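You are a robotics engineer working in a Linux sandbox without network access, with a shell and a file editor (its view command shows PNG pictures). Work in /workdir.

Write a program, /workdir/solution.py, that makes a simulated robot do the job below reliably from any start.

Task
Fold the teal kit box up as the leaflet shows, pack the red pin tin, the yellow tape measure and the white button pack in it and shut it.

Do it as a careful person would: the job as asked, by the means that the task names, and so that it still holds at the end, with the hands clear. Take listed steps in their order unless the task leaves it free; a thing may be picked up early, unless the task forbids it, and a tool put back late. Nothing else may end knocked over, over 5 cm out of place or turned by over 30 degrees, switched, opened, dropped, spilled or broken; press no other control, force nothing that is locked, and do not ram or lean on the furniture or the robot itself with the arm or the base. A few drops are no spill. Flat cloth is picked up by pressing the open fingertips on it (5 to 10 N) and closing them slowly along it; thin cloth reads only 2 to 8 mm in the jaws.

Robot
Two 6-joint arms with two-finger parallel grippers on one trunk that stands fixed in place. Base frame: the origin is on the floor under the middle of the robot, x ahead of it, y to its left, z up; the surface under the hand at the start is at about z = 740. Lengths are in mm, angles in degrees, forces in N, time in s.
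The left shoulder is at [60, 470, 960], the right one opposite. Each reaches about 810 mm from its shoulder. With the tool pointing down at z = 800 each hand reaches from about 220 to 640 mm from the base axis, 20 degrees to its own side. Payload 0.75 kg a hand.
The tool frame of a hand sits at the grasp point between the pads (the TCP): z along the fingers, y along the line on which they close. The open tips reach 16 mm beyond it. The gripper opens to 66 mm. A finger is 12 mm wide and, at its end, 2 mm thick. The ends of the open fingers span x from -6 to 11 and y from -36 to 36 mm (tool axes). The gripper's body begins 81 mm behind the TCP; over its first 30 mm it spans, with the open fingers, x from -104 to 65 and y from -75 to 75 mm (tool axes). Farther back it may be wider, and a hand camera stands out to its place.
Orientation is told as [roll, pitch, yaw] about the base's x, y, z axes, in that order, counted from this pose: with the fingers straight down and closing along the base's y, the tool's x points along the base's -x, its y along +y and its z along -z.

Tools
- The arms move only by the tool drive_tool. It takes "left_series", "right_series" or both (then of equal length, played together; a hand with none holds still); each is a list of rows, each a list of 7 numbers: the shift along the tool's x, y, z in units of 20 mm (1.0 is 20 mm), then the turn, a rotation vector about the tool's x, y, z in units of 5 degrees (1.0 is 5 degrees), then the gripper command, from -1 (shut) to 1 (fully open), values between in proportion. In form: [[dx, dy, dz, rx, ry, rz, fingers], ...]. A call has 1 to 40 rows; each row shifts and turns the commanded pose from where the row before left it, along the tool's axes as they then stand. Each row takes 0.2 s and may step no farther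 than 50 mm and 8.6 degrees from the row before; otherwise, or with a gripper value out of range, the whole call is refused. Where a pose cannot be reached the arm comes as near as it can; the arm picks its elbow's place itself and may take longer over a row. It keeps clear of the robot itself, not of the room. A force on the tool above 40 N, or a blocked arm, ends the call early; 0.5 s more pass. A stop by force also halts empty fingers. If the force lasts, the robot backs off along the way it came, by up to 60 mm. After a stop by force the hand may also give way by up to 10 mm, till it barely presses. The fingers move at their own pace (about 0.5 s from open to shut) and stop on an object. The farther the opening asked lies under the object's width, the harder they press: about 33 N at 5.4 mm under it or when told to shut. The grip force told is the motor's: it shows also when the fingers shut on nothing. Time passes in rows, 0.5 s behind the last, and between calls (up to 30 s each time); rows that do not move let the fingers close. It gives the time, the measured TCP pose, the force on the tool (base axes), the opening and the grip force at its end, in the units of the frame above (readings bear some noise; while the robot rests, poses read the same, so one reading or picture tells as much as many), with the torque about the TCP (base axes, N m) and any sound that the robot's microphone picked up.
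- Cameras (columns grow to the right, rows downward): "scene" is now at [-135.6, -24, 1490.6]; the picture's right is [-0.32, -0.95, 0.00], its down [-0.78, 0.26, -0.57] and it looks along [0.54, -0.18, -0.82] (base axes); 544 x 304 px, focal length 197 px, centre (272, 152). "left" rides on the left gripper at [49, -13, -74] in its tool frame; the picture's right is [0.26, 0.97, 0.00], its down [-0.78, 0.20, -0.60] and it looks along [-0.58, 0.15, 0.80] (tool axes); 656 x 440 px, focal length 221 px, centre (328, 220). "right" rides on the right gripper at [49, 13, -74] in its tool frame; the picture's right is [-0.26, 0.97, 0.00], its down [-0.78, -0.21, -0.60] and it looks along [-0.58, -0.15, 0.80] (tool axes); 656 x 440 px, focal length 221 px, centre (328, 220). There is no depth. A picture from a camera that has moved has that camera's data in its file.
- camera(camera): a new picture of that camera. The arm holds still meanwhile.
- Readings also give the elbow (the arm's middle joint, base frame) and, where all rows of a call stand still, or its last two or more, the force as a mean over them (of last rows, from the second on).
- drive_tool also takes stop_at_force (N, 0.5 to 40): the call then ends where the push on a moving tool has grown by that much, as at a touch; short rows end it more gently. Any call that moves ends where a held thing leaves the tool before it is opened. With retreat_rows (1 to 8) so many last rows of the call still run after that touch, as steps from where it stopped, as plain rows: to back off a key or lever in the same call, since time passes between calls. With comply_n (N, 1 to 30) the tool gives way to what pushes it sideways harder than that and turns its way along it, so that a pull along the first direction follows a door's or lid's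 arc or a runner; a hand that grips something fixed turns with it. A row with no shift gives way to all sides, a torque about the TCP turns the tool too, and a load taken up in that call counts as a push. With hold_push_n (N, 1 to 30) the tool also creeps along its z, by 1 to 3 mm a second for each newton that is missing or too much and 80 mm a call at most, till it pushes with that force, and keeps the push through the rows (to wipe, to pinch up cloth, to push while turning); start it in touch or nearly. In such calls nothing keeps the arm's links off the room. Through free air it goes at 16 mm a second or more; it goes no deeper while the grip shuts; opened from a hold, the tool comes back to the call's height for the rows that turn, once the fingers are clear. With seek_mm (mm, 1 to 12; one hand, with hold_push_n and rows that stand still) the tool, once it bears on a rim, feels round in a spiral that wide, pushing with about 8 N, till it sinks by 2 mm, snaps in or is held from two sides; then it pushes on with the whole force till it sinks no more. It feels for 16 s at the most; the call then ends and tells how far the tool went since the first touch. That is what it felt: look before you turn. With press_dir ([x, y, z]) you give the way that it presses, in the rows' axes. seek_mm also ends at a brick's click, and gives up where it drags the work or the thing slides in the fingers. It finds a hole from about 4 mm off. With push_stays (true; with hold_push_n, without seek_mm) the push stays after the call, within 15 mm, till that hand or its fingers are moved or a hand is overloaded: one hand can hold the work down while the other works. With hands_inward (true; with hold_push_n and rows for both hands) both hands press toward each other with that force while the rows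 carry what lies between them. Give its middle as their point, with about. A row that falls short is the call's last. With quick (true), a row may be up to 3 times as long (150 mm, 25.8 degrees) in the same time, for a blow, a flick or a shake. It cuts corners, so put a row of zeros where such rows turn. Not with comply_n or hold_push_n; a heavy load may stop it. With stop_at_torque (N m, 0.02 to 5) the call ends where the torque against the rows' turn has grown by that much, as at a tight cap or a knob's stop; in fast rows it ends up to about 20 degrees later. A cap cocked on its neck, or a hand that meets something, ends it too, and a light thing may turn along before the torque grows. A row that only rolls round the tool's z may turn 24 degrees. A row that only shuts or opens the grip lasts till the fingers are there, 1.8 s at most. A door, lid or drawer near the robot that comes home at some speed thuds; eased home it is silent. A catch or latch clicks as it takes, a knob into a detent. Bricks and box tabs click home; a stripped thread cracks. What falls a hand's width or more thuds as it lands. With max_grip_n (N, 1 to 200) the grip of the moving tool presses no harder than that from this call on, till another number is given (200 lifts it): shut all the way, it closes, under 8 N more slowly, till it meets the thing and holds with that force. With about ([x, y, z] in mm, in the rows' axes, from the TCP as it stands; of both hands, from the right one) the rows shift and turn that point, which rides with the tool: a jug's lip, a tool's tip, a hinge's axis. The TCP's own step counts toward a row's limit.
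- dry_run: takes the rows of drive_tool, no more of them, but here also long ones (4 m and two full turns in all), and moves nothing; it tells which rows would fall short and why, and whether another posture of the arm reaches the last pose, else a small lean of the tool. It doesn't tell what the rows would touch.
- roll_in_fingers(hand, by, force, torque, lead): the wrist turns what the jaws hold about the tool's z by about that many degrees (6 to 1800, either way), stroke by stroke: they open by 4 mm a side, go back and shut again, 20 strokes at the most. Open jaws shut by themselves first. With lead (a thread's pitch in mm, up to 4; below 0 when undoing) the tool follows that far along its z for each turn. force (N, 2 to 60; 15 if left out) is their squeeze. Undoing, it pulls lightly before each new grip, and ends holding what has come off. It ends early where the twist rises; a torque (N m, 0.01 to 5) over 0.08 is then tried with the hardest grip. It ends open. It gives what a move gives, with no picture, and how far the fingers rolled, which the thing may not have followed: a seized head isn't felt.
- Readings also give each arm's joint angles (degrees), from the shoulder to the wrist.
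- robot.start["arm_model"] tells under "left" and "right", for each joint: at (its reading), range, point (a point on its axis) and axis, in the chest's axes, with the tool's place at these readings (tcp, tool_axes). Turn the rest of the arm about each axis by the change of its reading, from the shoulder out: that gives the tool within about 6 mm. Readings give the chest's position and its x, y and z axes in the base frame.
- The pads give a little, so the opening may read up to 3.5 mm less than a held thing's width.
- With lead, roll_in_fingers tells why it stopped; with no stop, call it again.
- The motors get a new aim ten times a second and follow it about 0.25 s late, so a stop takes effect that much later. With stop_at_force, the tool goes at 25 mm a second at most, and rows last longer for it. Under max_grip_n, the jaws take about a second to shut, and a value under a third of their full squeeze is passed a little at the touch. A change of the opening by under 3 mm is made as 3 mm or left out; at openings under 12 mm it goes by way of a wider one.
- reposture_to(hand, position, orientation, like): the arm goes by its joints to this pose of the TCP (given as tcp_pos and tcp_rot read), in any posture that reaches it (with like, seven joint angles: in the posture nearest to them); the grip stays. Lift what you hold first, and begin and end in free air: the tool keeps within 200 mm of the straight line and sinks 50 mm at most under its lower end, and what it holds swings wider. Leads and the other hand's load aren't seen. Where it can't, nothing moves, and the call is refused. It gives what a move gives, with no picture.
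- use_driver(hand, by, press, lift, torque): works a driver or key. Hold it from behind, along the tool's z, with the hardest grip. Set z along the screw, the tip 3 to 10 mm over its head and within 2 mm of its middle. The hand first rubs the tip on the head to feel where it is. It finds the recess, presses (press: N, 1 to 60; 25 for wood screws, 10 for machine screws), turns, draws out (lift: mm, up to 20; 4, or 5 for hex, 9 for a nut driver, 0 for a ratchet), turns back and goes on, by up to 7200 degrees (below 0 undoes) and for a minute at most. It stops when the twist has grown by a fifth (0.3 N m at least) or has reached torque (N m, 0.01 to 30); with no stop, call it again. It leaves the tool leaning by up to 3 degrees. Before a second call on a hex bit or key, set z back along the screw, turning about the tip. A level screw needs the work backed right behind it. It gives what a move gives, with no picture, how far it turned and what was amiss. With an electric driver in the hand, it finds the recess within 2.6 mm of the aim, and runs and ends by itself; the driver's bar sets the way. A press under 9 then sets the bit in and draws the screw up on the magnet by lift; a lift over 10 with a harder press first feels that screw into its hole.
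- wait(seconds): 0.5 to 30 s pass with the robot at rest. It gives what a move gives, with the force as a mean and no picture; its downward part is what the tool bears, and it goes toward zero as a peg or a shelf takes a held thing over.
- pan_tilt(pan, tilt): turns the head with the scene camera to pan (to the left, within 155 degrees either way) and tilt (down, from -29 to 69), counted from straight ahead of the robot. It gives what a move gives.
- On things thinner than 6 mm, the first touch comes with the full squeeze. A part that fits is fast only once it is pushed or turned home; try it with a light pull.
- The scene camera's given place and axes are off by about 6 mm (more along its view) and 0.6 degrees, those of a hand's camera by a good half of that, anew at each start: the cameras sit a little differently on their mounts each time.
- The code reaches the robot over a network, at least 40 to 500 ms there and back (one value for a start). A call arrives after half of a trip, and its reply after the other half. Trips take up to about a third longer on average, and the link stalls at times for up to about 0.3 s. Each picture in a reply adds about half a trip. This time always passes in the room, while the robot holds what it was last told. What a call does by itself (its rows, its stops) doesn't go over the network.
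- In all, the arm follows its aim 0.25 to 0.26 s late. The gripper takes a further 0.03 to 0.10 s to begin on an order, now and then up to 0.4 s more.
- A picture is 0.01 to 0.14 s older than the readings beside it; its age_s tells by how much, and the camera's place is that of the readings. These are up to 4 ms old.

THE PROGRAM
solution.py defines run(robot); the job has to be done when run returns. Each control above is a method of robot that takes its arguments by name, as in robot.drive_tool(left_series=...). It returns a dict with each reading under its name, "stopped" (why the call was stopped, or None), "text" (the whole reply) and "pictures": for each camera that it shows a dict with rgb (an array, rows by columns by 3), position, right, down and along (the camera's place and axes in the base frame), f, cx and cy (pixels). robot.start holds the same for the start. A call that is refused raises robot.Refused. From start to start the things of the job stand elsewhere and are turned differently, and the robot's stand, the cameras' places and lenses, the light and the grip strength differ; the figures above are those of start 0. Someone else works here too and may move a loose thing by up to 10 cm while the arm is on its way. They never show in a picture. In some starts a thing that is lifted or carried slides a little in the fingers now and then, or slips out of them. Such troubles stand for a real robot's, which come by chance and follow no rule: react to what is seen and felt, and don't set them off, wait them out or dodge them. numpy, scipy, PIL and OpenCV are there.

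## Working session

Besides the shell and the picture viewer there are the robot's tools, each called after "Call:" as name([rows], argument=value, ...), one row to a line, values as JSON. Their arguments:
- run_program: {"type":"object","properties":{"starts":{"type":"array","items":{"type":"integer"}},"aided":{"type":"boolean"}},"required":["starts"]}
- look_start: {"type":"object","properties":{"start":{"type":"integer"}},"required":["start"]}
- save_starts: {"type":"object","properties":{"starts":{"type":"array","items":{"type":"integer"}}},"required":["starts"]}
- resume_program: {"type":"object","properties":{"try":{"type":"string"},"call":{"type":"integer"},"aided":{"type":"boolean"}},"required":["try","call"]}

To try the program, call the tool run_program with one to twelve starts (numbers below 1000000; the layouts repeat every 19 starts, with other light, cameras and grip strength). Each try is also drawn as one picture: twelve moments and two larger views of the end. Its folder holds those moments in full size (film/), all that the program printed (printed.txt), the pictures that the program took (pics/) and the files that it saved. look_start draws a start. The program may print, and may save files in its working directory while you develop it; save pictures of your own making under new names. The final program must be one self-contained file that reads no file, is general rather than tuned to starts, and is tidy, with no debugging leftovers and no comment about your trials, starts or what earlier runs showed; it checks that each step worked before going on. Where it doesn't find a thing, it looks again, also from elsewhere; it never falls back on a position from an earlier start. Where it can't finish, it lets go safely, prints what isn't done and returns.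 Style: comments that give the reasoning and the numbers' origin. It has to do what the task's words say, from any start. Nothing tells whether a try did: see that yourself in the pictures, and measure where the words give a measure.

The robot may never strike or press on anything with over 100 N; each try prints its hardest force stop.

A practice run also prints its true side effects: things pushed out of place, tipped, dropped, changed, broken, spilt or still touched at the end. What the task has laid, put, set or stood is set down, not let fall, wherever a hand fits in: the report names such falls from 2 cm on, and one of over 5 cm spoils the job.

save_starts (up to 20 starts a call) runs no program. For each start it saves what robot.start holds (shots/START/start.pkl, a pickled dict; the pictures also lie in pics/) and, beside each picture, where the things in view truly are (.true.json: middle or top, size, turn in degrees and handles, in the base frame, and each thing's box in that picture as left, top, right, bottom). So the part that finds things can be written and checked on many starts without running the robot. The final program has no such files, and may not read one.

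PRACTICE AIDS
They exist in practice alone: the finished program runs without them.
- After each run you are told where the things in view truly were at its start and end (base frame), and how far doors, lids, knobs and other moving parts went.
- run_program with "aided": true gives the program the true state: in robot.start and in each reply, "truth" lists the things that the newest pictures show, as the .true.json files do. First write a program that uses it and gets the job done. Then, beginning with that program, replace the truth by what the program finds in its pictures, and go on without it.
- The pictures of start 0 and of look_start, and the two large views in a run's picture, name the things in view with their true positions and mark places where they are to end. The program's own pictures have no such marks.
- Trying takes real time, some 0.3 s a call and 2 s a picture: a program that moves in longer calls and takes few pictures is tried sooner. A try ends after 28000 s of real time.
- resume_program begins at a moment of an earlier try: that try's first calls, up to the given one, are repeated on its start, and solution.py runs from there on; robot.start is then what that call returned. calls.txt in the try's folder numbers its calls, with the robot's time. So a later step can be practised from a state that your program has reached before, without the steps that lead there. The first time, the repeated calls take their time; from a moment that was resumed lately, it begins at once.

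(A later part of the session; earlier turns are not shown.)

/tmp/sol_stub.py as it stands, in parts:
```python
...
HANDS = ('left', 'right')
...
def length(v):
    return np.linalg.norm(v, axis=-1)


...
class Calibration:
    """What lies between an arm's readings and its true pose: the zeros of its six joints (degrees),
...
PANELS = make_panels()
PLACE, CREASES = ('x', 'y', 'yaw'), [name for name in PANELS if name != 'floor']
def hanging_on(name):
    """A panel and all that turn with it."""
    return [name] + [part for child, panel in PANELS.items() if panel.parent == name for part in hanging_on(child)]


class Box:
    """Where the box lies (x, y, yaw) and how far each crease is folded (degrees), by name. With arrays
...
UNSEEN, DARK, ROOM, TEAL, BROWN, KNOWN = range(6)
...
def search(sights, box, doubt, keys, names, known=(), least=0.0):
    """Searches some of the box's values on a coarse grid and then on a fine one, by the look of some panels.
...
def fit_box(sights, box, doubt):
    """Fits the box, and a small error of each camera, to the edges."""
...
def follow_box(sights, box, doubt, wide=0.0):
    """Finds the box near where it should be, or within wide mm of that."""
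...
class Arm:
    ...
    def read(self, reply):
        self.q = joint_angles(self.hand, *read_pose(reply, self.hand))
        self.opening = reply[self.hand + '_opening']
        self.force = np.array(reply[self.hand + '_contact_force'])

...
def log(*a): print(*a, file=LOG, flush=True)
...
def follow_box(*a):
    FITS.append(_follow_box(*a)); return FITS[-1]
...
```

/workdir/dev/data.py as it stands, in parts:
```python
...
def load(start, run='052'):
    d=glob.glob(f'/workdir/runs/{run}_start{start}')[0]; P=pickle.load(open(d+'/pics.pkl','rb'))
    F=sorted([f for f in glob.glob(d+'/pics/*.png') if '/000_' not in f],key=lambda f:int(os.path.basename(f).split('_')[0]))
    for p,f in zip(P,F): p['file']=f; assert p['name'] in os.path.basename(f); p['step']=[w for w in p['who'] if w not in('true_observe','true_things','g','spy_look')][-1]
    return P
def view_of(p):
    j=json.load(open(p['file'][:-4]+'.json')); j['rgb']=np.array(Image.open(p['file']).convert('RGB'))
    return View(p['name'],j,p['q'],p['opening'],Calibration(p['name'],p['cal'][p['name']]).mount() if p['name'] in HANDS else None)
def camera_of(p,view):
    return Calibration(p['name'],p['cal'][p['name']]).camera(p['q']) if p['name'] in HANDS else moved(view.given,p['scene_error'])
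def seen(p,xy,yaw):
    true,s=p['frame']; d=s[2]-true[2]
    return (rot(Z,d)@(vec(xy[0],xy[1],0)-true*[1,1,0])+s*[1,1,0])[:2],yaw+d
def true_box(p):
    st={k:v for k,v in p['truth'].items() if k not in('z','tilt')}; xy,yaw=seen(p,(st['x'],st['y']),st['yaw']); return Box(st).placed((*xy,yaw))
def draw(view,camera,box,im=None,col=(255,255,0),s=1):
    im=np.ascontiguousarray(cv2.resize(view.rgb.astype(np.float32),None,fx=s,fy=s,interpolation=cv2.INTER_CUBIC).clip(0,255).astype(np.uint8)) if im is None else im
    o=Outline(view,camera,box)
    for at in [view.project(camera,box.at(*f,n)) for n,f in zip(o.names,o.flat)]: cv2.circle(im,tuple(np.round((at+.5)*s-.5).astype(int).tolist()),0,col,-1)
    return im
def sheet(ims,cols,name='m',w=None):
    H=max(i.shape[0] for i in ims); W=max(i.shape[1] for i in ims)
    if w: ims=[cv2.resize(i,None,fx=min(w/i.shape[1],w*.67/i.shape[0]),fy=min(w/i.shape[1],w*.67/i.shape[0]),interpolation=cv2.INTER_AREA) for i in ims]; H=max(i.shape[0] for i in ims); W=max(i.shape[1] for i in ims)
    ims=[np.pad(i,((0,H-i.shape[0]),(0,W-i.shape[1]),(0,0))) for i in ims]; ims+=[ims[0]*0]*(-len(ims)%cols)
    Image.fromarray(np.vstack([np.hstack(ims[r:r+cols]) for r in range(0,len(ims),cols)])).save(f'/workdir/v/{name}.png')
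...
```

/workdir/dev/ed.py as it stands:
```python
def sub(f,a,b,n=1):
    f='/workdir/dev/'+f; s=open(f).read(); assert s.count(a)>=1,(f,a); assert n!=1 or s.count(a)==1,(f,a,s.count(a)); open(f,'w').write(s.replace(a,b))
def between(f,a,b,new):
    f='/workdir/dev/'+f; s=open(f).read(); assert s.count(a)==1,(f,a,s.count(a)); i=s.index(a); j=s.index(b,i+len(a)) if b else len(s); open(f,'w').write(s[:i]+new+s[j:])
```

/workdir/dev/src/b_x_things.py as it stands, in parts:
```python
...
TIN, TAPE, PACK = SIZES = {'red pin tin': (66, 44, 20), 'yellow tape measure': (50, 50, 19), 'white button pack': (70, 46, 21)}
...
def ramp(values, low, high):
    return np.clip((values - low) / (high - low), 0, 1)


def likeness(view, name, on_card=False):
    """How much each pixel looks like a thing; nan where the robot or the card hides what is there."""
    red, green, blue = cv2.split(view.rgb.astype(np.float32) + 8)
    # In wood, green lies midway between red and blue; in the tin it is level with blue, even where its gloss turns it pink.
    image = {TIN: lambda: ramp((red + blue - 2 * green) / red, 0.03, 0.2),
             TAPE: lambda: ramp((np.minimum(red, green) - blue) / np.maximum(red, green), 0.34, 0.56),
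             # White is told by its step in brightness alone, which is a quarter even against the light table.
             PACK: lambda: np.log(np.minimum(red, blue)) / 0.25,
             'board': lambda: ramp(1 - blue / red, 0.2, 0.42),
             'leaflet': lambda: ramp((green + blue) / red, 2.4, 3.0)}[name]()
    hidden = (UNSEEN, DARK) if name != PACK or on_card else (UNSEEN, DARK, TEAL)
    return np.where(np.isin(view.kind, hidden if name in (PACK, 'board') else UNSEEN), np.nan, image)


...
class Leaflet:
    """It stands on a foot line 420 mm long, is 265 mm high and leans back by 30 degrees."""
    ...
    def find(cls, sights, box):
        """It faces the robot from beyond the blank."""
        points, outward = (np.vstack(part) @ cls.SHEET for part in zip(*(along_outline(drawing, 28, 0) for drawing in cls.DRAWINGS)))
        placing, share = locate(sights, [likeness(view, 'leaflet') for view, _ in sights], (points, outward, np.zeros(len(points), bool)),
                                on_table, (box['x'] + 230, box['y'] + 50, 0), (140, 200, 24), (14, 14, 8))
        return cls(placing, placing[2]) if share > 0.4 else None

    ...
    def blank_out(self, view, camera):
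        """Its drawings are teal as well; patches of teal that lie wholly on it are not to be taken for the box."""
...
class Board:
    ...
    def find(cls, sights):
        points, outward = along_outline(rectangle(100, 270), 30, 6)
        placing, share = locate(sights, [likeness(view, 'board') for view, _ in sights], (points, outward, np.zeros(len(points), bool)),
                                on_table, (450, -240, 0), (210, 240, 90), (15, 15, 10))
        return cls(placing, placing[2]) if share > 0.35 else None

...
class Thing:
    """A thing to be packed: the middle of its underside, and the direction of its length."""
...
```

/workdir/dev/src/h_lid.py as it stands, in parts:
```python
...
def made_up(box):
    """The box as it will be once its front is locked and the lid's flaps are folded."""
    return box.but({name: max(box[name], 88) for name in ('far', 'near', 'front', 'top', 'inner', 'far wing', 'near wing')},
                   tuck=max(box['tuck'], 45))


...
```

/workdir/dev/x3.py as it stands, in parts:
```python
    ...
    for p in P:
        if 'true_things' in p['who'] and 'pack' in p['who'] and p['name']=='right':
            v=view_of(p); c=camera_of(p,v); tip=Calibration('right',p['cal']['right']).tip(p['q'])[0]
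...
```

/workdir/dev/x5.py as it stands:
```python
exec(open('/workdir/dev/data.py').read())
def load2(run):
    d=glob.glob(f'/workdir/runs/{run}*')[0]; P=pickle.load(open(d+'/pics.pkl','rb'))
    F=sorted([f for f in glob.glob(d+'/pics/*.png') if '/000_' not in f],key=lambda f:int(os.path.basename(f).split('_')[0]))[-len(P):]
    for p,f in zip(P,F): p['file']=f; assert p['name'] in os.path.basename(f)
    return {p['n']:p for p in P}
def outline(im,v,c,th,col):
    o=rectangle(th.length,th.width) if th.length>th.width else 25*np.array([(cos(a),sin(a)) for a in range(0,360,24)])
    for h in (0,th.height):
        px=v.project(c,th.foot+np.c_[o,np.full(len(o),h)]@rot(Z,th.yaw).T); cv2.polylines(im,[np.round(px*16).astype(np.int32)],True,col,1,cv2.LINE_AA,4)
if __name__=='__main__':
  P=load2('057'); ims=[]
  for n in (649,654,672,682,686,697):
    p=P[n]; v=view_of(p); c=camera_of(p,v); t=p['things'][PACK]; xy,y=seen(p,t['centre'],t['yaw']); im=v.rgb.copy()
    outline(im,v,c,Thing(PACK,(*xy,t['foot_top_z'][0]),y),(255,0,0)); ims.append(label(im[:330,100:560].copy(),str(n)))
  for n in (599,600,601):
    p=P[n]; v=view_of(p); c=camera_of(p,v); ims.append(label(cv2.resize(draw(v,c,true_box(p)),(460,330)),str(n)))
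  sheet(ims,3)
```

View /workdir/v/m.png

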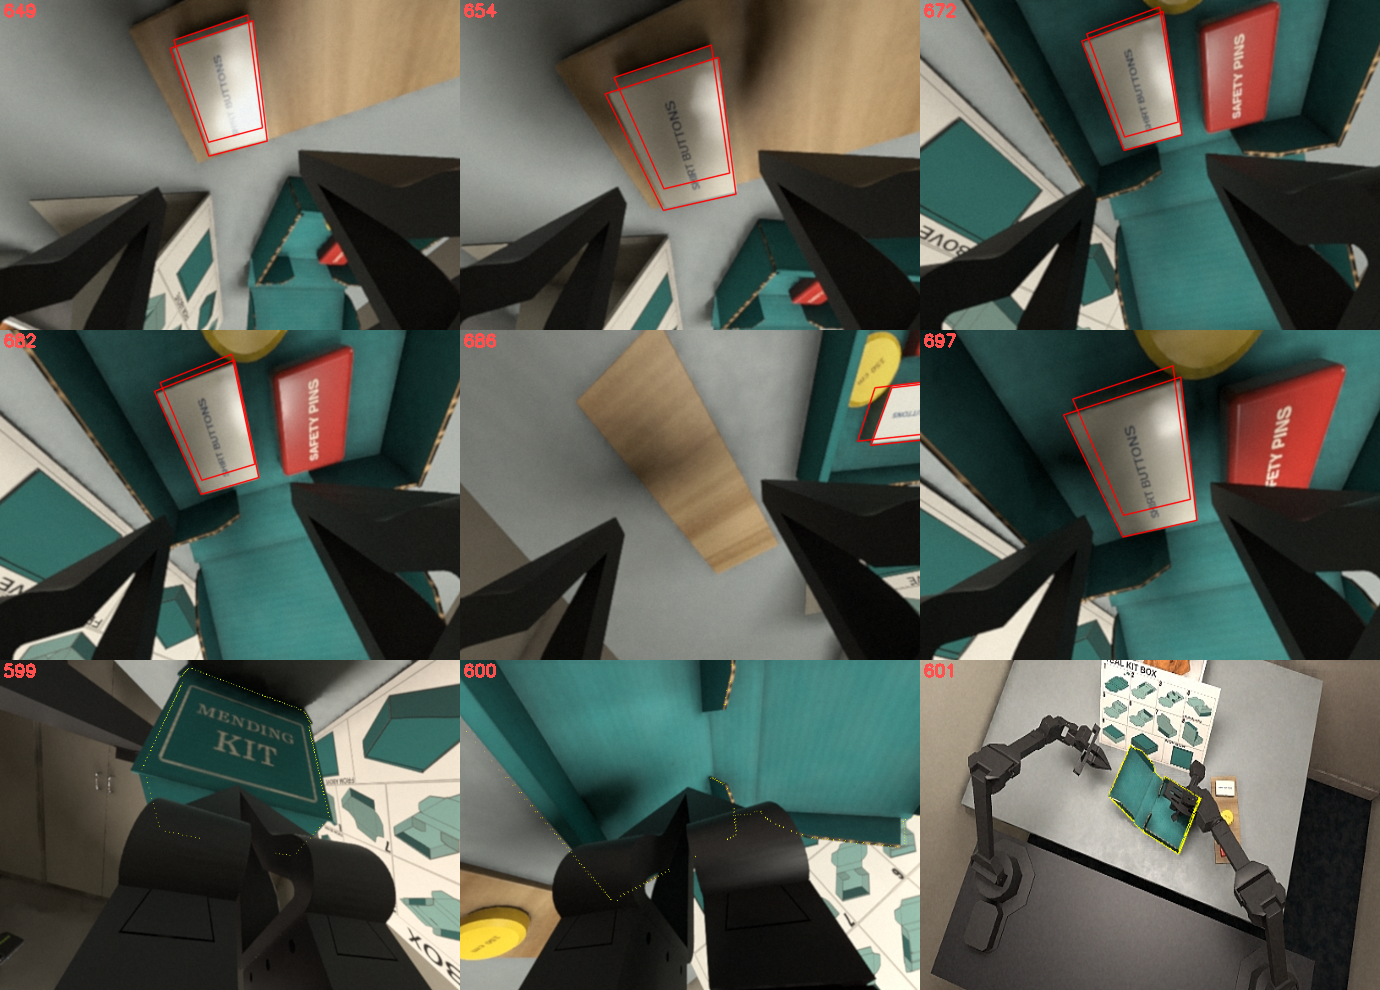

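```bash
cd /workdir/dev; python3 - <<'EOF'
exec(open('/workdir/dev/ed.py').read())
f='src/b_x_things.py'
sub(f,'''             # White is told by its step in brightness alone, which is a quarter even against the light table.
             PACK: lambda: np.log(np.minimum(red, blue)) / 0.25,
''','''             # White has no colour, even in the shade. Against the grey table it is told by its step in brightness.
             PACK: lambda: ramp(np.min([red, green, blue], 0) / np.max([red, green, blue], 0), 0.5, 0.78)
             + (0 if on_card else np.log(np.minimum(red, blue)) / 0.4),
''')
EOF
cat > x6.py <<'EOF'
__name__='x'; exec(open('/workdir/dev/x5.py').read())
def tryit(p,tag,inside=None):
    v=view_of(p); c=camera_of(p,v); t=p['things'][PACK]; xy,y=seen(p,t['centre'],t['yaw']); z=t['foot_top_z'][0]; b=true_box(p); inside=z<746
    th,sh=Thing.find(PACK,[(v,c)],lambda pl:np.full(len(pl),z),(b['x'],b['y'],0) if inside else (*(xy+[40,-30]),0),(72,72,90) if inside else (135,135,90),inside)
    print(tag,'in' if inside else 'out',(th.foot[:2]-xy).round(1),round((th.yaw-y+90)%180-90),round(sh,2),end=' | ')
P=load2('057')
for n in (649,654,672,674,677,682,684,686,689,694,697): tryit(P[n],n)
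print()
for s in (31,32,33,35,36,37,40,47,48):
    for p in load(s):
        if p['name']=='right' and PACK in p['things'] and ('true_things' in p['who'] or 'pack' in p['who'][-3:] and 'true_observe' in p['who']):
            tip=Calibration('right',p['cal']['right']).tip(p['q'])[0]; d=length(seen(p,p['things'][PACK]['centre'],0)[0]-tip[:2])
            if d<30 or tip[2]>950: tryit(p,f'{s}:{d:.0f}')
print()
L=Leaflet((581.6,104.8),0)
def unprint(view):
    teal=np.uint8(view.kind==TEAL); k=np.ones((9,9) if view.name in HANDS else (3,3))
    view.kind[(cv2.morphologyEx(teal,cv2.MORPH_CLOSE,k)>0)&(view.kind==ROOM)]=TEAL
for ns in ((599,600,601),(600,601),(599,601),(601,),(589,590,591)):
  for fix in (0,1):
    g=[P[n] for n in ns]; S=[(v,camera_of(p,v)) for p in g for v in [view_of(p)]]
    for v,c in S: L.blank_out(v,c); fix and unprint(v)
    prior=Box(g[0]['prior']); f=follow_box(S,prior,{**g[0]['doubt'],**dict.fromkeys(g[0]['locked'],1.)}); t=true_box(g[-1])
    print(ns,fix,f.box.placing-t.placing,[f'{k} {f.box[k]:.0f}/{t[k]:.0f}/{prior[k]:.0f}' for k in ('back','lid','tuck','far wing','near wing')],round(f.share,2),f.count)
print({k:round(v,1) for k,v in P[599]['doubt'].items()}, Box(P[599]['prior']).placing-true_box(P[599]).placing)
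EOF
python3 x6.py
```

```text
649 out [-1.6  0.8] 1 0.93 | 654 out [-28.   0.] -12 0.26 | 672 in [-0.5  2.6] 1 0.3 | 674 in [-1.1 12.9] 0 0.43 | 677 in [-1.1  3.7] 2 0.26 | 682 in [-1.1  3.7] 2 0.26 | 684 in [ 2.4 -0.6] 0 0.28 | 686 in [ 0.1 13.9] -1 0.39 | 689 in [-1.1  4.3] 2 0.24 | 694 in [-1.1  3.7] 2 0.27 | 697 in [-0.5  3.3] 0 0.21 | 
31:275 out [2.6 4.4] 0 0.92 | 31:1 out [-1.  -0.6] -1 1.0 | 31:2 in [-2.5  0.6] 1 0.3 | 32:172 out [2.4 4.4] 1 1.31 | 32:2 out [ 1.8 -0.6] -1 1.0 | 32:6 in [-40.6 116.7] -29 0.14 | 33:27 out [4.  2.1] -1 1.23 | 33:5 out [2.6 2.8] 2 1.01 | 33:2 in [-0.2  3.6] 1 0.34 | 35:147 out [8.8 3.3] 1 1.29 | 35:5 out [2.8 0.6] 0 0.94 | 35:4 in [-1.  -0.7] -1 0.3 | 36:176 out [6.7 3. ] -1 1.15 | 37:212 out [7.6 7.1] -1 0.84 | 37:1 out [4. 0.] 1 1.0 | 47:130 out [3.4 2. ] 1 1.37 | 47:2 out [0.4 0.6] 2 1.0 | 47:4 in [ 0.3 -0.3] -1 0.29 | 
(599, 600, 601) 0 [17.2 -3.2  1.4] ['back 12/39/46', 'lid 40/9/11', 'tuck 66/57/63', 'far wing 97/90/90', 'near wing 85/90/84'] 0.6 390
(599, 600, 601) 1 [14.4 -2.4  0.4] ['back 47/39/46', 'lid -0/9/11', 'tuck 63/57/63', 'far wing 90/90/90', 'near wing 84/90/84'] 0.44 278
(600, 601) 0 [15.1 -1.6  1. ] ['back -11/39/46', 'lid 61/9/11', 'tuck 64/57/63', 'far wing 90/90/90', 'near wing 81/90/84'] 0.7 347
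(600, 601) 1 [17.5 -1.8  1.1] ['back -7/39/46', 'lid 58/9/11', 'tuck 64/57/63', 'far wing 90/90/90', 'near wing 87/90/84'] 0.7 342
(599, 601) 0 [14.1 -4.2  0.6] ['back 44/39/46', 'lid 3/9/11', 'tuck 64/57/63', 'far wing 90/90/90', 'near wing 85/90/84'] 0.66 370
(599, 601) 1 [14.2 -4.3  0.7] ['back 46/39/46', 'lid 2/9/11', 'tuck 63/57/63', 'far wing 90/90/90', 'near wing 84/90/84'] 0.5 275
(601,) 0 [16.4 -3.3  0.3] ['back -5/39/46', 'lid 55/9/11', 'tuck 63/57/63', 'far wing 95/90/90', 'near wing 84/90/84'] 0.72 294
(601,) 1 [15.3 -2.4  0.9] ['back -13/39/46', 'lid 62/9/11', 'tuck 68/57/63', 'far wing 89/90/90', 'near wing 84/90/84'] 0.77 310
(589, 590, 591) 0 [-1.9  0.2  0.8] ['back 24/21/26', 'lid 16/-0/2', 'tuck 63/62/61', 'far wing 104/90/89', 'near wing 95/90/90'] 0.38 222
(589, 590, 591) 1 [-1.1  2.3  0.1] ['back 18/21/26', 'lid 7/-0/2', 'tuck 58/62/61', 'far wing 94/90/89', 'near wing 81/90/90'] 0.61 330
{'front': np.float64(3.6), 'top': np.float64(3.6), 'inner': np.float64(3.6), 'back': 15, 'lid': 15, 'tuck': np.float64(3.7), 'far': np.float64(3.6), 'far front ear': np.float64(3.6), 'far back ear': np.float64(3.7), 'far wing': np.float64(3.7), 'near': np.float64(3.6), 'near front ear': np.float64(3.6), 'near back ear': np.float64(4.3), 'near wing': np.float64(3.9), 'x': 8, 'y': 8, 'yaw': 2.7} [-3.4  2.3  1.1]
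```

```bash
cd /workdir/dev; python3 - <<'EOF'
exec(open('/workdir/dev/ed.py').read())
between('src/b_x_things.py',"             # White has no colour,","             'board'",'''             # White has no colour, even in the shade. Against the grey table only its step in brightness tells it.
             PACK: lambda: grey * np.minimum(red, blue) / 45 if on_card else grey / 2 + np.log(np.minimum(red, blue)) / 0.3,
''')
sub('src/b_x_things.py',"    # In wood, green lies","    grey = ramp(np.min([red, green, blue], 0) / np.max([red, green, blue], 0), 0.5, 0.78)\n    # In wood, green lies")
EOF
sed -i '/^L=Leaflet/,$d' x6.py; python3 x6.py
cat > x7.py <<'EOF'
__name__='x'; exec(open('/workdir/dev/x5.py').read())
P=load2('057'); L=Leaflet((581.6,104.8),0); p=P[601]; v=view_of(p); c=camera_of(p,v); L.blank_out(v,c); prior=Box(P[599]['prior']); doubt={**P[599]['doubt'],**dict.fromkeys(p['locked'],1.)}; t=true_box(p)
S=[(v,c)]; loose = {part for name in CREASES if doubt[name] > 10 for part in hanging_on(name)}
found = search(S, prior, doubt, PLACE, [name for name in PANELS if name not in loose]); print(found.placing-t.placing)
f=follow_box(S,prior,doubt); g=fit_box(S,t,doubt); print(g.box.placing-t.placing,g.box['back'],g.box['lid'],g.share,g.count)
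pal=np.array([(0,0,0),(60,60,60),(200,200,200),(0,160,160),(160,90,0),(0,0,255)],np.uint8)
crop=lambda im:im[4*60:4*200,4*200:4*370]
sheet([crop(draw(v,c,f.box,draw(v,c,t,s=4),(255,0,0),4)),crop(cv2.resize(pal[v.kind],None,fx=4,fy=4,interpolation=0))],2)
EOF
python3 x7.py
```

```text
649 out [-1.6  0.8] 0 0.97 | 654 out [-28.5   0. ] -13 0.32 | 672 in [1. 2.] 2 0.46 | 674 in [-2.5  0.9] 2 1.16 | 677 in [1.8 3.4] 8 0.54 | 682 in [1.5 3.4] 6 0.58 | 684 in [ 2.4 -0.3] -2 0.53 | 686 in [-0.   2.4] 0 1.12 | 689 in [1.  0.3] 0 0.59 | 694 in [1.5 2.6] 0 0.6 | 697 in [1.  0.7] 0 0.45 | 
31:275 out [3.4 3.6] 0 0.98 | 31:1 out [-1.  -1.1] 1 1.0 | 31:2 in [0.3 0. ] 0 1.0 | 32:172 out [2.4 4.4] 1 1.35 | 32:2 out [ 1.3 -0.6] -2 1.0 | 32:6 in [-41.1 112.5] 84 0.31 | 33:27 out [4.  2.1] -1 1.26 | 33:5 out [2.6 2.8] 2 1.02 | 33:2 in [-0.3  2.3] 4 0.8 | 35:147 out [8.5 3.3] -1 1.31 | 35:5 out [3.4 1.8] 2 0.98 | 35:4 in [-0.1  0.1] -1 1.0 | 36:176 out [6.7 3.3] 0 1.24 | 37:212 out [6.2 8.8] 0 0.86 | 37:1 out [3.4 0. ] 1 1.0 | 47:130 out [4.  2.4] 1 1.38 | 47:2 out [0.4 0.6] 2 1.0 | 47:4 in [-1.4  1.1] 3 1.0 | 
[15.6 -4.  -1.3]
[-0.6 -0.6  0. ] 36.50716213897823 13.498615508062775 0.7853535353535354 311
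```

View /workdir/v/m.png

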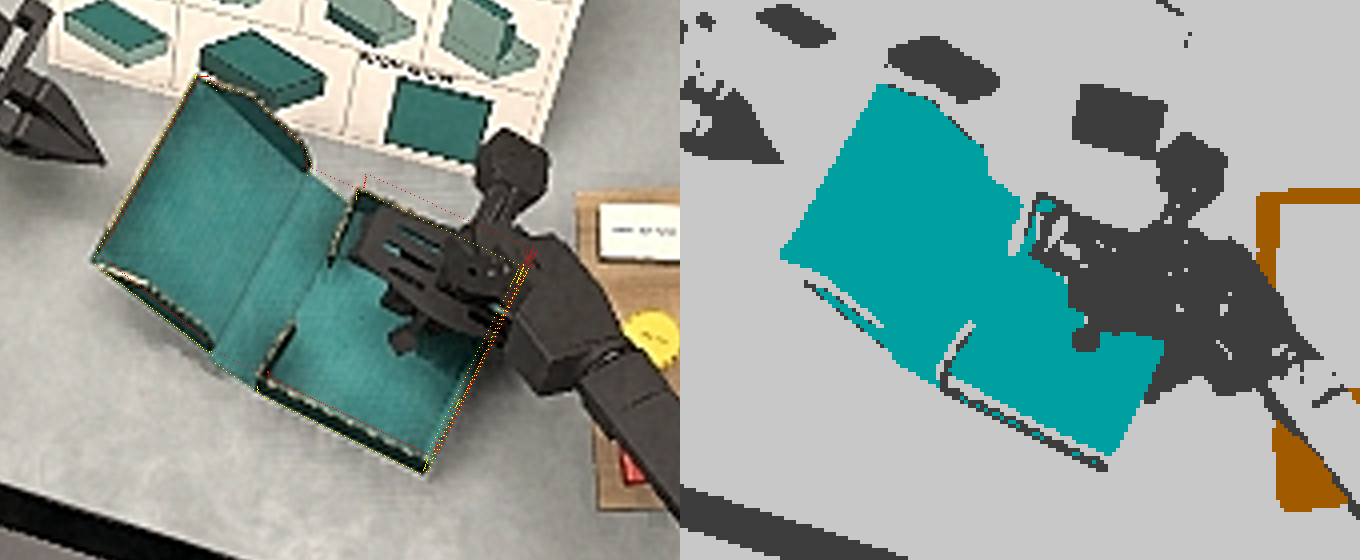

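```bash
cd /workdir/dev; ls; wc -l src/*; cat variant.py; cat r_res.py; cat r.py; cat build.sh
```

```text
a_core.py
all.sh
b_vision.py
ba.py
build.sh
c_motion.py
cal.py
data.py
deck.py
deck2.py
deck3.py
deck4.py
devtools.py
e1.py
ed.py
env.py
ev.py
ev2.py
ev3.py
fing.py
hinges.py
kin.py
lg
lib.py
lib0.py
lib1.py
mont.py
off.py
old
r.py
r_full.py
r_probe2.py
r_res.py
rect.py
rob0.py
sec
spy.py
src
st.py
stiff.py
stub.py
test1.py
trk.py
trk2.py
trueposes.npy
truth.py
util.py
variant.py
x1.py
x2.py
x3.py
x33.py
x34.py
x4.py
x5.py
x6.py
x7.py
   253 src/a_core.py
   340 src/b_vision.py
   119 src/b_watch.py
   137 src/b_x_things.py
   230 src/c_motion.py
   250 src/d_room.py
   187 src/e_place.py
   212 src/f_stroke.py
   320 src/g_tray.py
   181 src/h_lid.py
   172 src/i_pack.py
    96 src/j_job.py
  2497 total
VARIANT = dict(limit=1560, wall=1700, help=True)
def run(robot):
    job = job_from(robot, '052_start31', 'fold_flaps')
    for a in job.arms.values(): a.offset = np.zeros(3)
    job.doubt, job.sure, job.things = dict(job.DRIFT), True, {}
    job.locked = ('far', 'near', *FRONT, 'far front ear', 'near front ear')
    stages(job, 'stand_back')
def run(robot):
    try: job = begin(robot)
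    except Exception as e: log(traceback.format_exc()); pickle.dump(PICS, open('pics.pkl', 'wb')); return print('survey failed', repr(e))
    stages(job)
#!/bin/bash
cd /workdir/dev; cat src/*.py "$@" > ../solution.py; python3 -m py_compile ../solution.py
```

```bash
cd /workdir/dev; cat src/j_job.py src/h_lid.py
```

```text
# ---------------------------------------------------------------------------------------------
# The job.
# ---------------------------------------------------------------------------------------------
def survey_poses(hand, box, higher):
    """Poses from which a hand sees the flat blank. They differ in every joint, so that each joint's zero shows."""
    s = SIDE[hand]
    x, y = np.clip(box['x'], 250, 480), np.clip(box['y'], -100, 270) + (60 if hand == 'left' else -30)
    return [Pose((max(x + dx, 290), y + dy * s, z + higher), R, FULL_OPENING) for dx, dy, z, R in (
        (-20, 90, 900, aim(-90 * s, 90, 15 * s)), (-20, 20, 850, aim(-80 * s, 60, 90 * s)), (-40, 20, 870, aim(0, 105)),
        (10, 20, 850, aim(-60 * s, 55, -100 * s)), (-10, 60, 850, aim(-90 * s, 80)))]


class Job(Packer):
    def swing_to(self, hand, pose):
        """Before the room is known: takes a hand, high over the table, to a pose or the nearest that it reaches. Tells whether it got there."""
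        arm = self.arms[hand]
        shifts = np.stack(np.meshgrid(np.arange(-60, 21, 10), np.arange(0, 241, 20) * SIDE[hand], (0, 20, 40)), -1).reshape(-1, 3)
        lack = np.maximum(10 - self.own_margin(hand, pose.shifted(shifts))[0], 0)
        try:
            self.body.fly(hand, *arm.swing(arm.goal, pose.shifted(shifts[np.argmin(length(shifts * [2, 1, 2]) + 50 * lack)]))[1:], step=32)
        except Stopped:
            return False
        return True

    def survey(self):
        """Finds the flat blank, calibrates both arms on it, and finds the leaflet and the board."""
        body = self.body
        views = [View(name, picture) for name, picture in body.robot.start['pictures'].items()]
        for higher in (0, 15, 30):
            box = search_blank(sum(card_map(view, view.given) * (1 if view.name == 'scene' else 0.3) for view in views), np.arange(-60, 61, 3))[1]
            self.swing_to('right', self.PARK['right'])
            views = []
            for hand in HANDS:
                views += [body.look(hand) for pose in survey_poses(hand, box, higher) if self.swing_to(hand, pose)]
                self.swing_to(hand, self.PARK[hand])
            overview = [body.look('right'), body.look('scene')]
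            views.append(overview[1])
            if len(views) < 9:
                continue
            # Someone may have moved the blank meanwhile; then the views do not agree, and are taken anew.
            cals, body.scene_error, self.box, misses = calibrate(views, box)
            if sum(len(miss) >= 50 and np.median(np.abs(miss)) < 1 for miss in misses) < len(views) - 2:
                continue
            for hand, arm in self.arms.items():
                arm.cal = cals[hand]
                arm.goal = arm.pose
            self.leaflet = Leaflet.find([(view, body.camera(view)) for view in views], self.box)
            self.board = Board.find([(view, body.camera(view)) for view in overview])
            if self.leaflet and self.board:
                return
        raise Failed('the blank, the leaflet and the board cannot all be made out')

    def fold_sides(self):
        self.fold('far', 2, 70, 170, 200, [strokes_on('near')])
        self.fold('near', 2, 70, 170, 200, [ear_step(EARS[0])])

    def fold_ears(self):
        for i, name in enumerate(EARS):
            self.fold_ear(name, [*map(ear_step, EARS[i + 1:]), crease_step, roll_step])

    def fold_flaps(self):
        """The lid's flaps are creased while it still lies on the table, which then backs them."""
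        later = [strokes_on('near wing'), strokes_on('tuck')]
        self.fold('far wing', 2, 80, 165, 24, later)
        self.fold('near wing', 2, 80, 165, 24, later[1:])
        self.fold('tuck', 1, 45, 115, 24, [])

    def stand_back(self):
        self.park('right')
        self.arms['right'].correct(0 * Z)
        self.board = Board.find([self.sight('right'), self.sight('scene')]) or self.board
        for name in SIZES:
            self.find_thing(name)
        self.fold_back([*map(self.pack_step, SIZES), shut_step])

    def pack_all(self):
        self.park('left')
        for name in SIZES:
            self.pack(name)


def run(robot):
    job = Job(Body(robot))
    steps = [('finding the box', job.survey), ('folding the sides up', job.fold_sides), ('folding the ears in', job.fold_ears),
             ('locking the front wall', job.lock_front), ("folding the lid's flaps", job.fold_flaps),
             ('standing the back wall up', job.stand_back), ('packing', job.pack_all), ('shutting the lid', job.shut)]
    try:
        while steps:
            steps[0][1]()
            steps.pop(0)
        print('The box is folded, packed and shut.')
    except (Failed, robot.Refused) as trouble:
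        print(f'Stopped, since {trouble}. Not done: {", ".join(words for words, _ in steps)}.')
        job.withdraw()


# ---------------------------------------------------------------------------------------------
# The back wall and the lid.
# ---------------------------------------------------------------------------------------------
LIFTED = 58.0
# With the lid folded so far, the tuck flap's rim is 20 mm over the front wall. It clears that wall from 100 degrees on.
AJAR, TUCKED = 62.0, 112.0


def made_up(box):
    """The box as it will be once its front is locked and the lid's flaps are folded."""
    return box.but({name: max(box[name], 88) for name in ('far', 'near', 'front', 'top', 'inner', 'far wing', 'near wing')},
                   tuck=max(box['tuck'], 45))


def lifting_pose(box, wing, back, opening):
    """The left hand on a wing, by which it lifts the lid. It pulls outward as well, so that the lid's own crease stays straight."""
    bent, s = box.but(back=back), np.sign(PANELS[wing].outward[0])
    R = aim(box['yaw'] - 90, 62 + back + box['lid'])
    pull = (1.8 * bent.inward('back') + 2.5 * bent.frame('back')[1][:, 1]) * (back > box['back'])
    return Pose(bent.at(s * (WING_CREASE + 22), 195, CARD / 2, wing), R, opening, pull)


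def lid_pose(box, back, lid, radius, force):
    """The shut left hand pushing on the lid from behind, so many mm from its crease."""
    bent = box.but(back=back, lid=lid)
    R = aim(box['yaw'] - 90, np.interp(back + lid, [40, 90, 160], [18, 32, 55]))
    return touching(bent.at(0, LID_CREASE + radius, 0, 'lid'), R, force * bent.inward('lid'), bent.inward('lid'))


def behind_lid(box, radius):
    start = lid_pose(box, box['back'], box['lid'], radius, 0)
    return [start.shifted(60 * box.R[:, 1]), start.shifted(12 * box.R[:, 1])]


def closing_pose(box, back, lid, force, brace=0.0):
    """The upper fingertip of the left hand on the lid, and the lower one behind the back wall. That keeps the wall upright,
    which the wings need to pass the ears, and braces the box against a push from the front."""
    bent, V = box.but(back=back, lid=lid), box.R[:, 1]
    tip = bent.at(0, LID_CREASE + 48, 0, 'lid')
    across = tip - bent.at(0, HALF_DEPTH + 38, 0, 'back')
    # While the lid still overhangs, the hand lies flat and half shut, to fit in between it and the table.
    R = aim(box['yaw'] - 90, max(angle_of(-across @ V, across[2]), np.clip(back + lid - 27, 12, 24)), 90)
    opening = np.interp(back + lid, [55, 100], [14, length(across)])
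    half, push = R[:, 1] * np.sign(R[:, 1] @ (Z - V)) * opening / 2, force * bent.inward('lid')
    return Pose(tip - half, R, opening, push - brace * V, np.cross(half, push + brace * V))


def closing_start(box):
    start = closing_pose(box, box['back'], box['lid'], 0)
    return [start.shifted(box.R @ vec(0, 75, 25)), start.shifted(16 * box.R[:, 1])]


def tuck_pose(box, lid, tuck):
    """The shut right hand pushing on the tuck flap from the front."""
    bent, radius = box.but(back=90, lid=lid, tuck=tuck), 23
    force = min(crease_moment('tuck', box['tuck'], tuck), 180) / radius
    return Pose(bent.at(0, TUCK_CREASE + radius, 0, 'tuck') - 2 * bent.inward('tuck'), aim(box['yaw'] + 90, 45, -90), 0, force * bent.inward('tuck'))


def on_lid(box, down):
    return touching(box.at(0, -52, WALL + CARD), aim(box['yaw'] + 90, 50, -90), -down * Z)


def back_step(box):
    box = made_up(box)
    rest, upright = box.but(back=max(box['back'], set_after(LIFTED))), box.but(back=92)
    pushing = [*behind_lid(rest, 122), lid_pose(box, 92, 0, 122, 2)]
    for wing in ('far wing', 'near wing'):
        lifting = [lifting_pose(box, wing, box['back'], 28).free(70)] + [lifting_pose(box, wing, a, 0) for a in (0, LIFTED)]
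        for v, elevation, spin in ((20, 56, -90), (8, 64, -90), (20, 56, 0), (-5, 76, -90), (-5, 70, 0)):
            hold = holding(box, 'right', v, elevation, -14 * Z, spin)
            yield Way((wing, hold), {'left': lifting + pushing if box['back'] < 18 else pushing, 'right': [hold.free(80), hold]},
                      clearance([hold], raised(upright)) + 4)


def shut_step(box):
    box = made_up(box)
    if box['back'] < 25:
        box = box.but(back=45, lid=10)
    left = [*closing_start(box), closing_pose(box, 90, 30, 4), closing_pose(box, 90, 88, 10)]
    right = [on_ridge(box, (0, 0)).free(50), on_ridge(box, (3, -14)), tuck_pose(box, AJAR, 40), tuck_pose(box, 77, 100)]
    yield Way((), {'left': left, 'right': right}, AMPLE)


class Lid(Tray):
    def lift_lid(self, wing):
        body, box = self.body, self.box
        start = lifting_pose(box, wing, box['back'], 28)
        body.fly('left', start.free(32), within=2)
        body.fly('left', start, step=10)
        body.play({'left': [start.but(opening=0)] * 6}, max_grip_n=14)
        body.follow('left', [lifting_pose(box, wing, a, 0) for a in np.linspace(box['back'], LIFTED, 9)[1:]], every=4, limit=(6, 6), step=12)
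        down = [lifting_pose(box, wing, a, 0).free() for a in np.linspace(LIFTED, set_after(LIFTED), 4)]
        loose = down[-1].but(opening=30)
        body.move('left', *down, loose, loose, loose.shifted(-55 * loose.R[:, 2]), step=12)
        self.expect({'back': set_after(LIFTED)})

    @guarded
    def raise_back(self, wing, hold):
        body = self.body
        self.press('right', hold.placed(self.box.placing))
        self.expect({'back': self.box['back'], 'lid': self.box['lid']}, 12, 10)
        if self.box['back'] < 18:
            self.lift_lid(wing)
            self.go('left', behind_lid(self.box, 122)[0])
            self.observe(*HANDS)
        box = self.box
        if box['back'] >= 18:
            angles = [(a, box['lid'] + 10) for a in np.linspace(box['back'], 90, 7)] + [(90, 22), (90, 32)]
            body.fly('left', behind_lid(box, 122)[1], within=3)
            body.follow('left', [lid_pose(box, a, lid, 122, a / 50) for a, lid in angles], every=3, step=12)
            self.expect({'back': set_after(90), 'lid': set_after(32)}, 15, 8)
            body.move('left', *[lid_pose(box, a, lid, 122, 0) for a, lid in np.linspace((90, 32), (40, 8), 6)],
                      behind_lid(self.box, 122)[0], step=16)
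        self.let_go('right', 80)
        self.observe(*HANDS)

    def fold_back(self, also):
        """Stands the back wall up, where there is room for some later steps too: from then on the left hand has no hold for sliding the box."""
        for again in (False, False, True, True):
            for ear in EARS[:2]:
                if self.box['back'] < 18 and (again or self.box[ear] < EAR_REST['back']):
                    self.push_ear(ear, *self.get_ready(ear_step(ear), [back_step]))
            self.raise_back(*self.get_ready(back_step, (), also))
            if self.box['back'] > 30:
                return
        raise Failed('the back wall does not stay up')

    @guarded
    def push_shut(self):
        body, box, V, (left, right) = self.body, self.box, self.box.R[:, 1], self.arms.values()
        self.press('right', on_ridge(box, (3, -14)))
        self.expect({'back': box['back'], 'lid': 40, 'tuck': box['tuck']}, moved=12)
        body.fly('left', closing_start(box)[1], step=12, within=2.5)
        # The back wall has to stand before the wings come down, which is from 43 degrees of the lid on.
        rising = np.linspace((box['back'], box['lid'] + 6), (90, max(box['lid'] + 6, 30)), 6)
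        body.follow('left', [closing_pose(box, back, lid, 2.5) for back, lid in rising], every=2, limit=(8, 8), step=9)
        body.follow('left', [closing_pose(box, 91, lid, 4, 1.5) for lid in (36, 42, 49, 56)], limit=(8, 8), step=6, max_grip_n=20)
        self.let_go('right', 6)
        body.follow('left', [closing_pose(box, 90, AJAR, 4)] * 2, limit=(8, 8))
        first = tuck_pose(box, AJAR, box['tuck'] - 35).free()
        body.fly('right', right.goal.shifted(-62 * V), first.shifted(vec(0, 0, 6) - 42 * V), first, step=12, within=2)
        body.look('right')

        def both(lid, tuck, force):
            """A step of both hands, each led on by what it lacks."""
            pusher = tuck_pose(box, lid, tuck)
            poses = {'left': closing_pose(box, 90, lid, force, 0.7 * pusher.push @ V), 'right': pusher}
            body.play({hand: body.path(hand, [pose.shifted(self.arms[hand].ahead)], 4) for hand, pose in poses.items()})
            for hand, pose in poses.items():
                self.arms[hand].ahead = np.clip(self.arms[hand].ahead + 0.6 * (pose.p - self.arms[hand].pose.p), -9, 9)

        for tuck in (*np.linspace(box['tuck'], TUCKED, 5), TUCKED):
            both(AJAR, tuck, 3.5)
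        for lid, tuck in ((66, 112), (70, 112), (73, 110), (76, 106), (77, 104)):
            both(lid, tuck, 5)
        body.look('right')
        body.follow('left', [closing_pose(box, 90, 80, 8)], limit=(8, 8))
        here = right.pose.but(opening=0)
        body.move('right', here.free(2).shifted(-8 * V), here.free(16).shifted(-32 * V), step=5)
        body.follow('left', [closing_pose(box, 90, lid, 9) for lid in (84, 88)], limit=(8, 8))
        body.fly('right', right.goal.free(30), on_lid(box, 0).free(36), step=12)
        body.look('right')
        for down in (0, 8, 17):
            body.move('right', on_lid(box, down), step=4)
        self.let_go('left', 4)
        body.fly('left', left.goal.but(opening=FULL_OPENING).shifted(box.R @ vec(0, 10, 25)), left.goal.shifted(box.R @ vec(0, 90, 80)), step=12)
        self.let_go('right', 10)
        body.fly('right', front_view(box))
        self.expect({'back': 89, 'lid': 91, 'tuck': 89})
        self.observe(*HANDS)

    def shut(self):
        for _ in range(2):
            self.get_ready(shut_step)
            self.push_shut()
            if self.box['back'] + self.box['lid'] > 170 and self.box['lid'] > 84:
                return
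        raise Failed('the lid does not stay shut')
```

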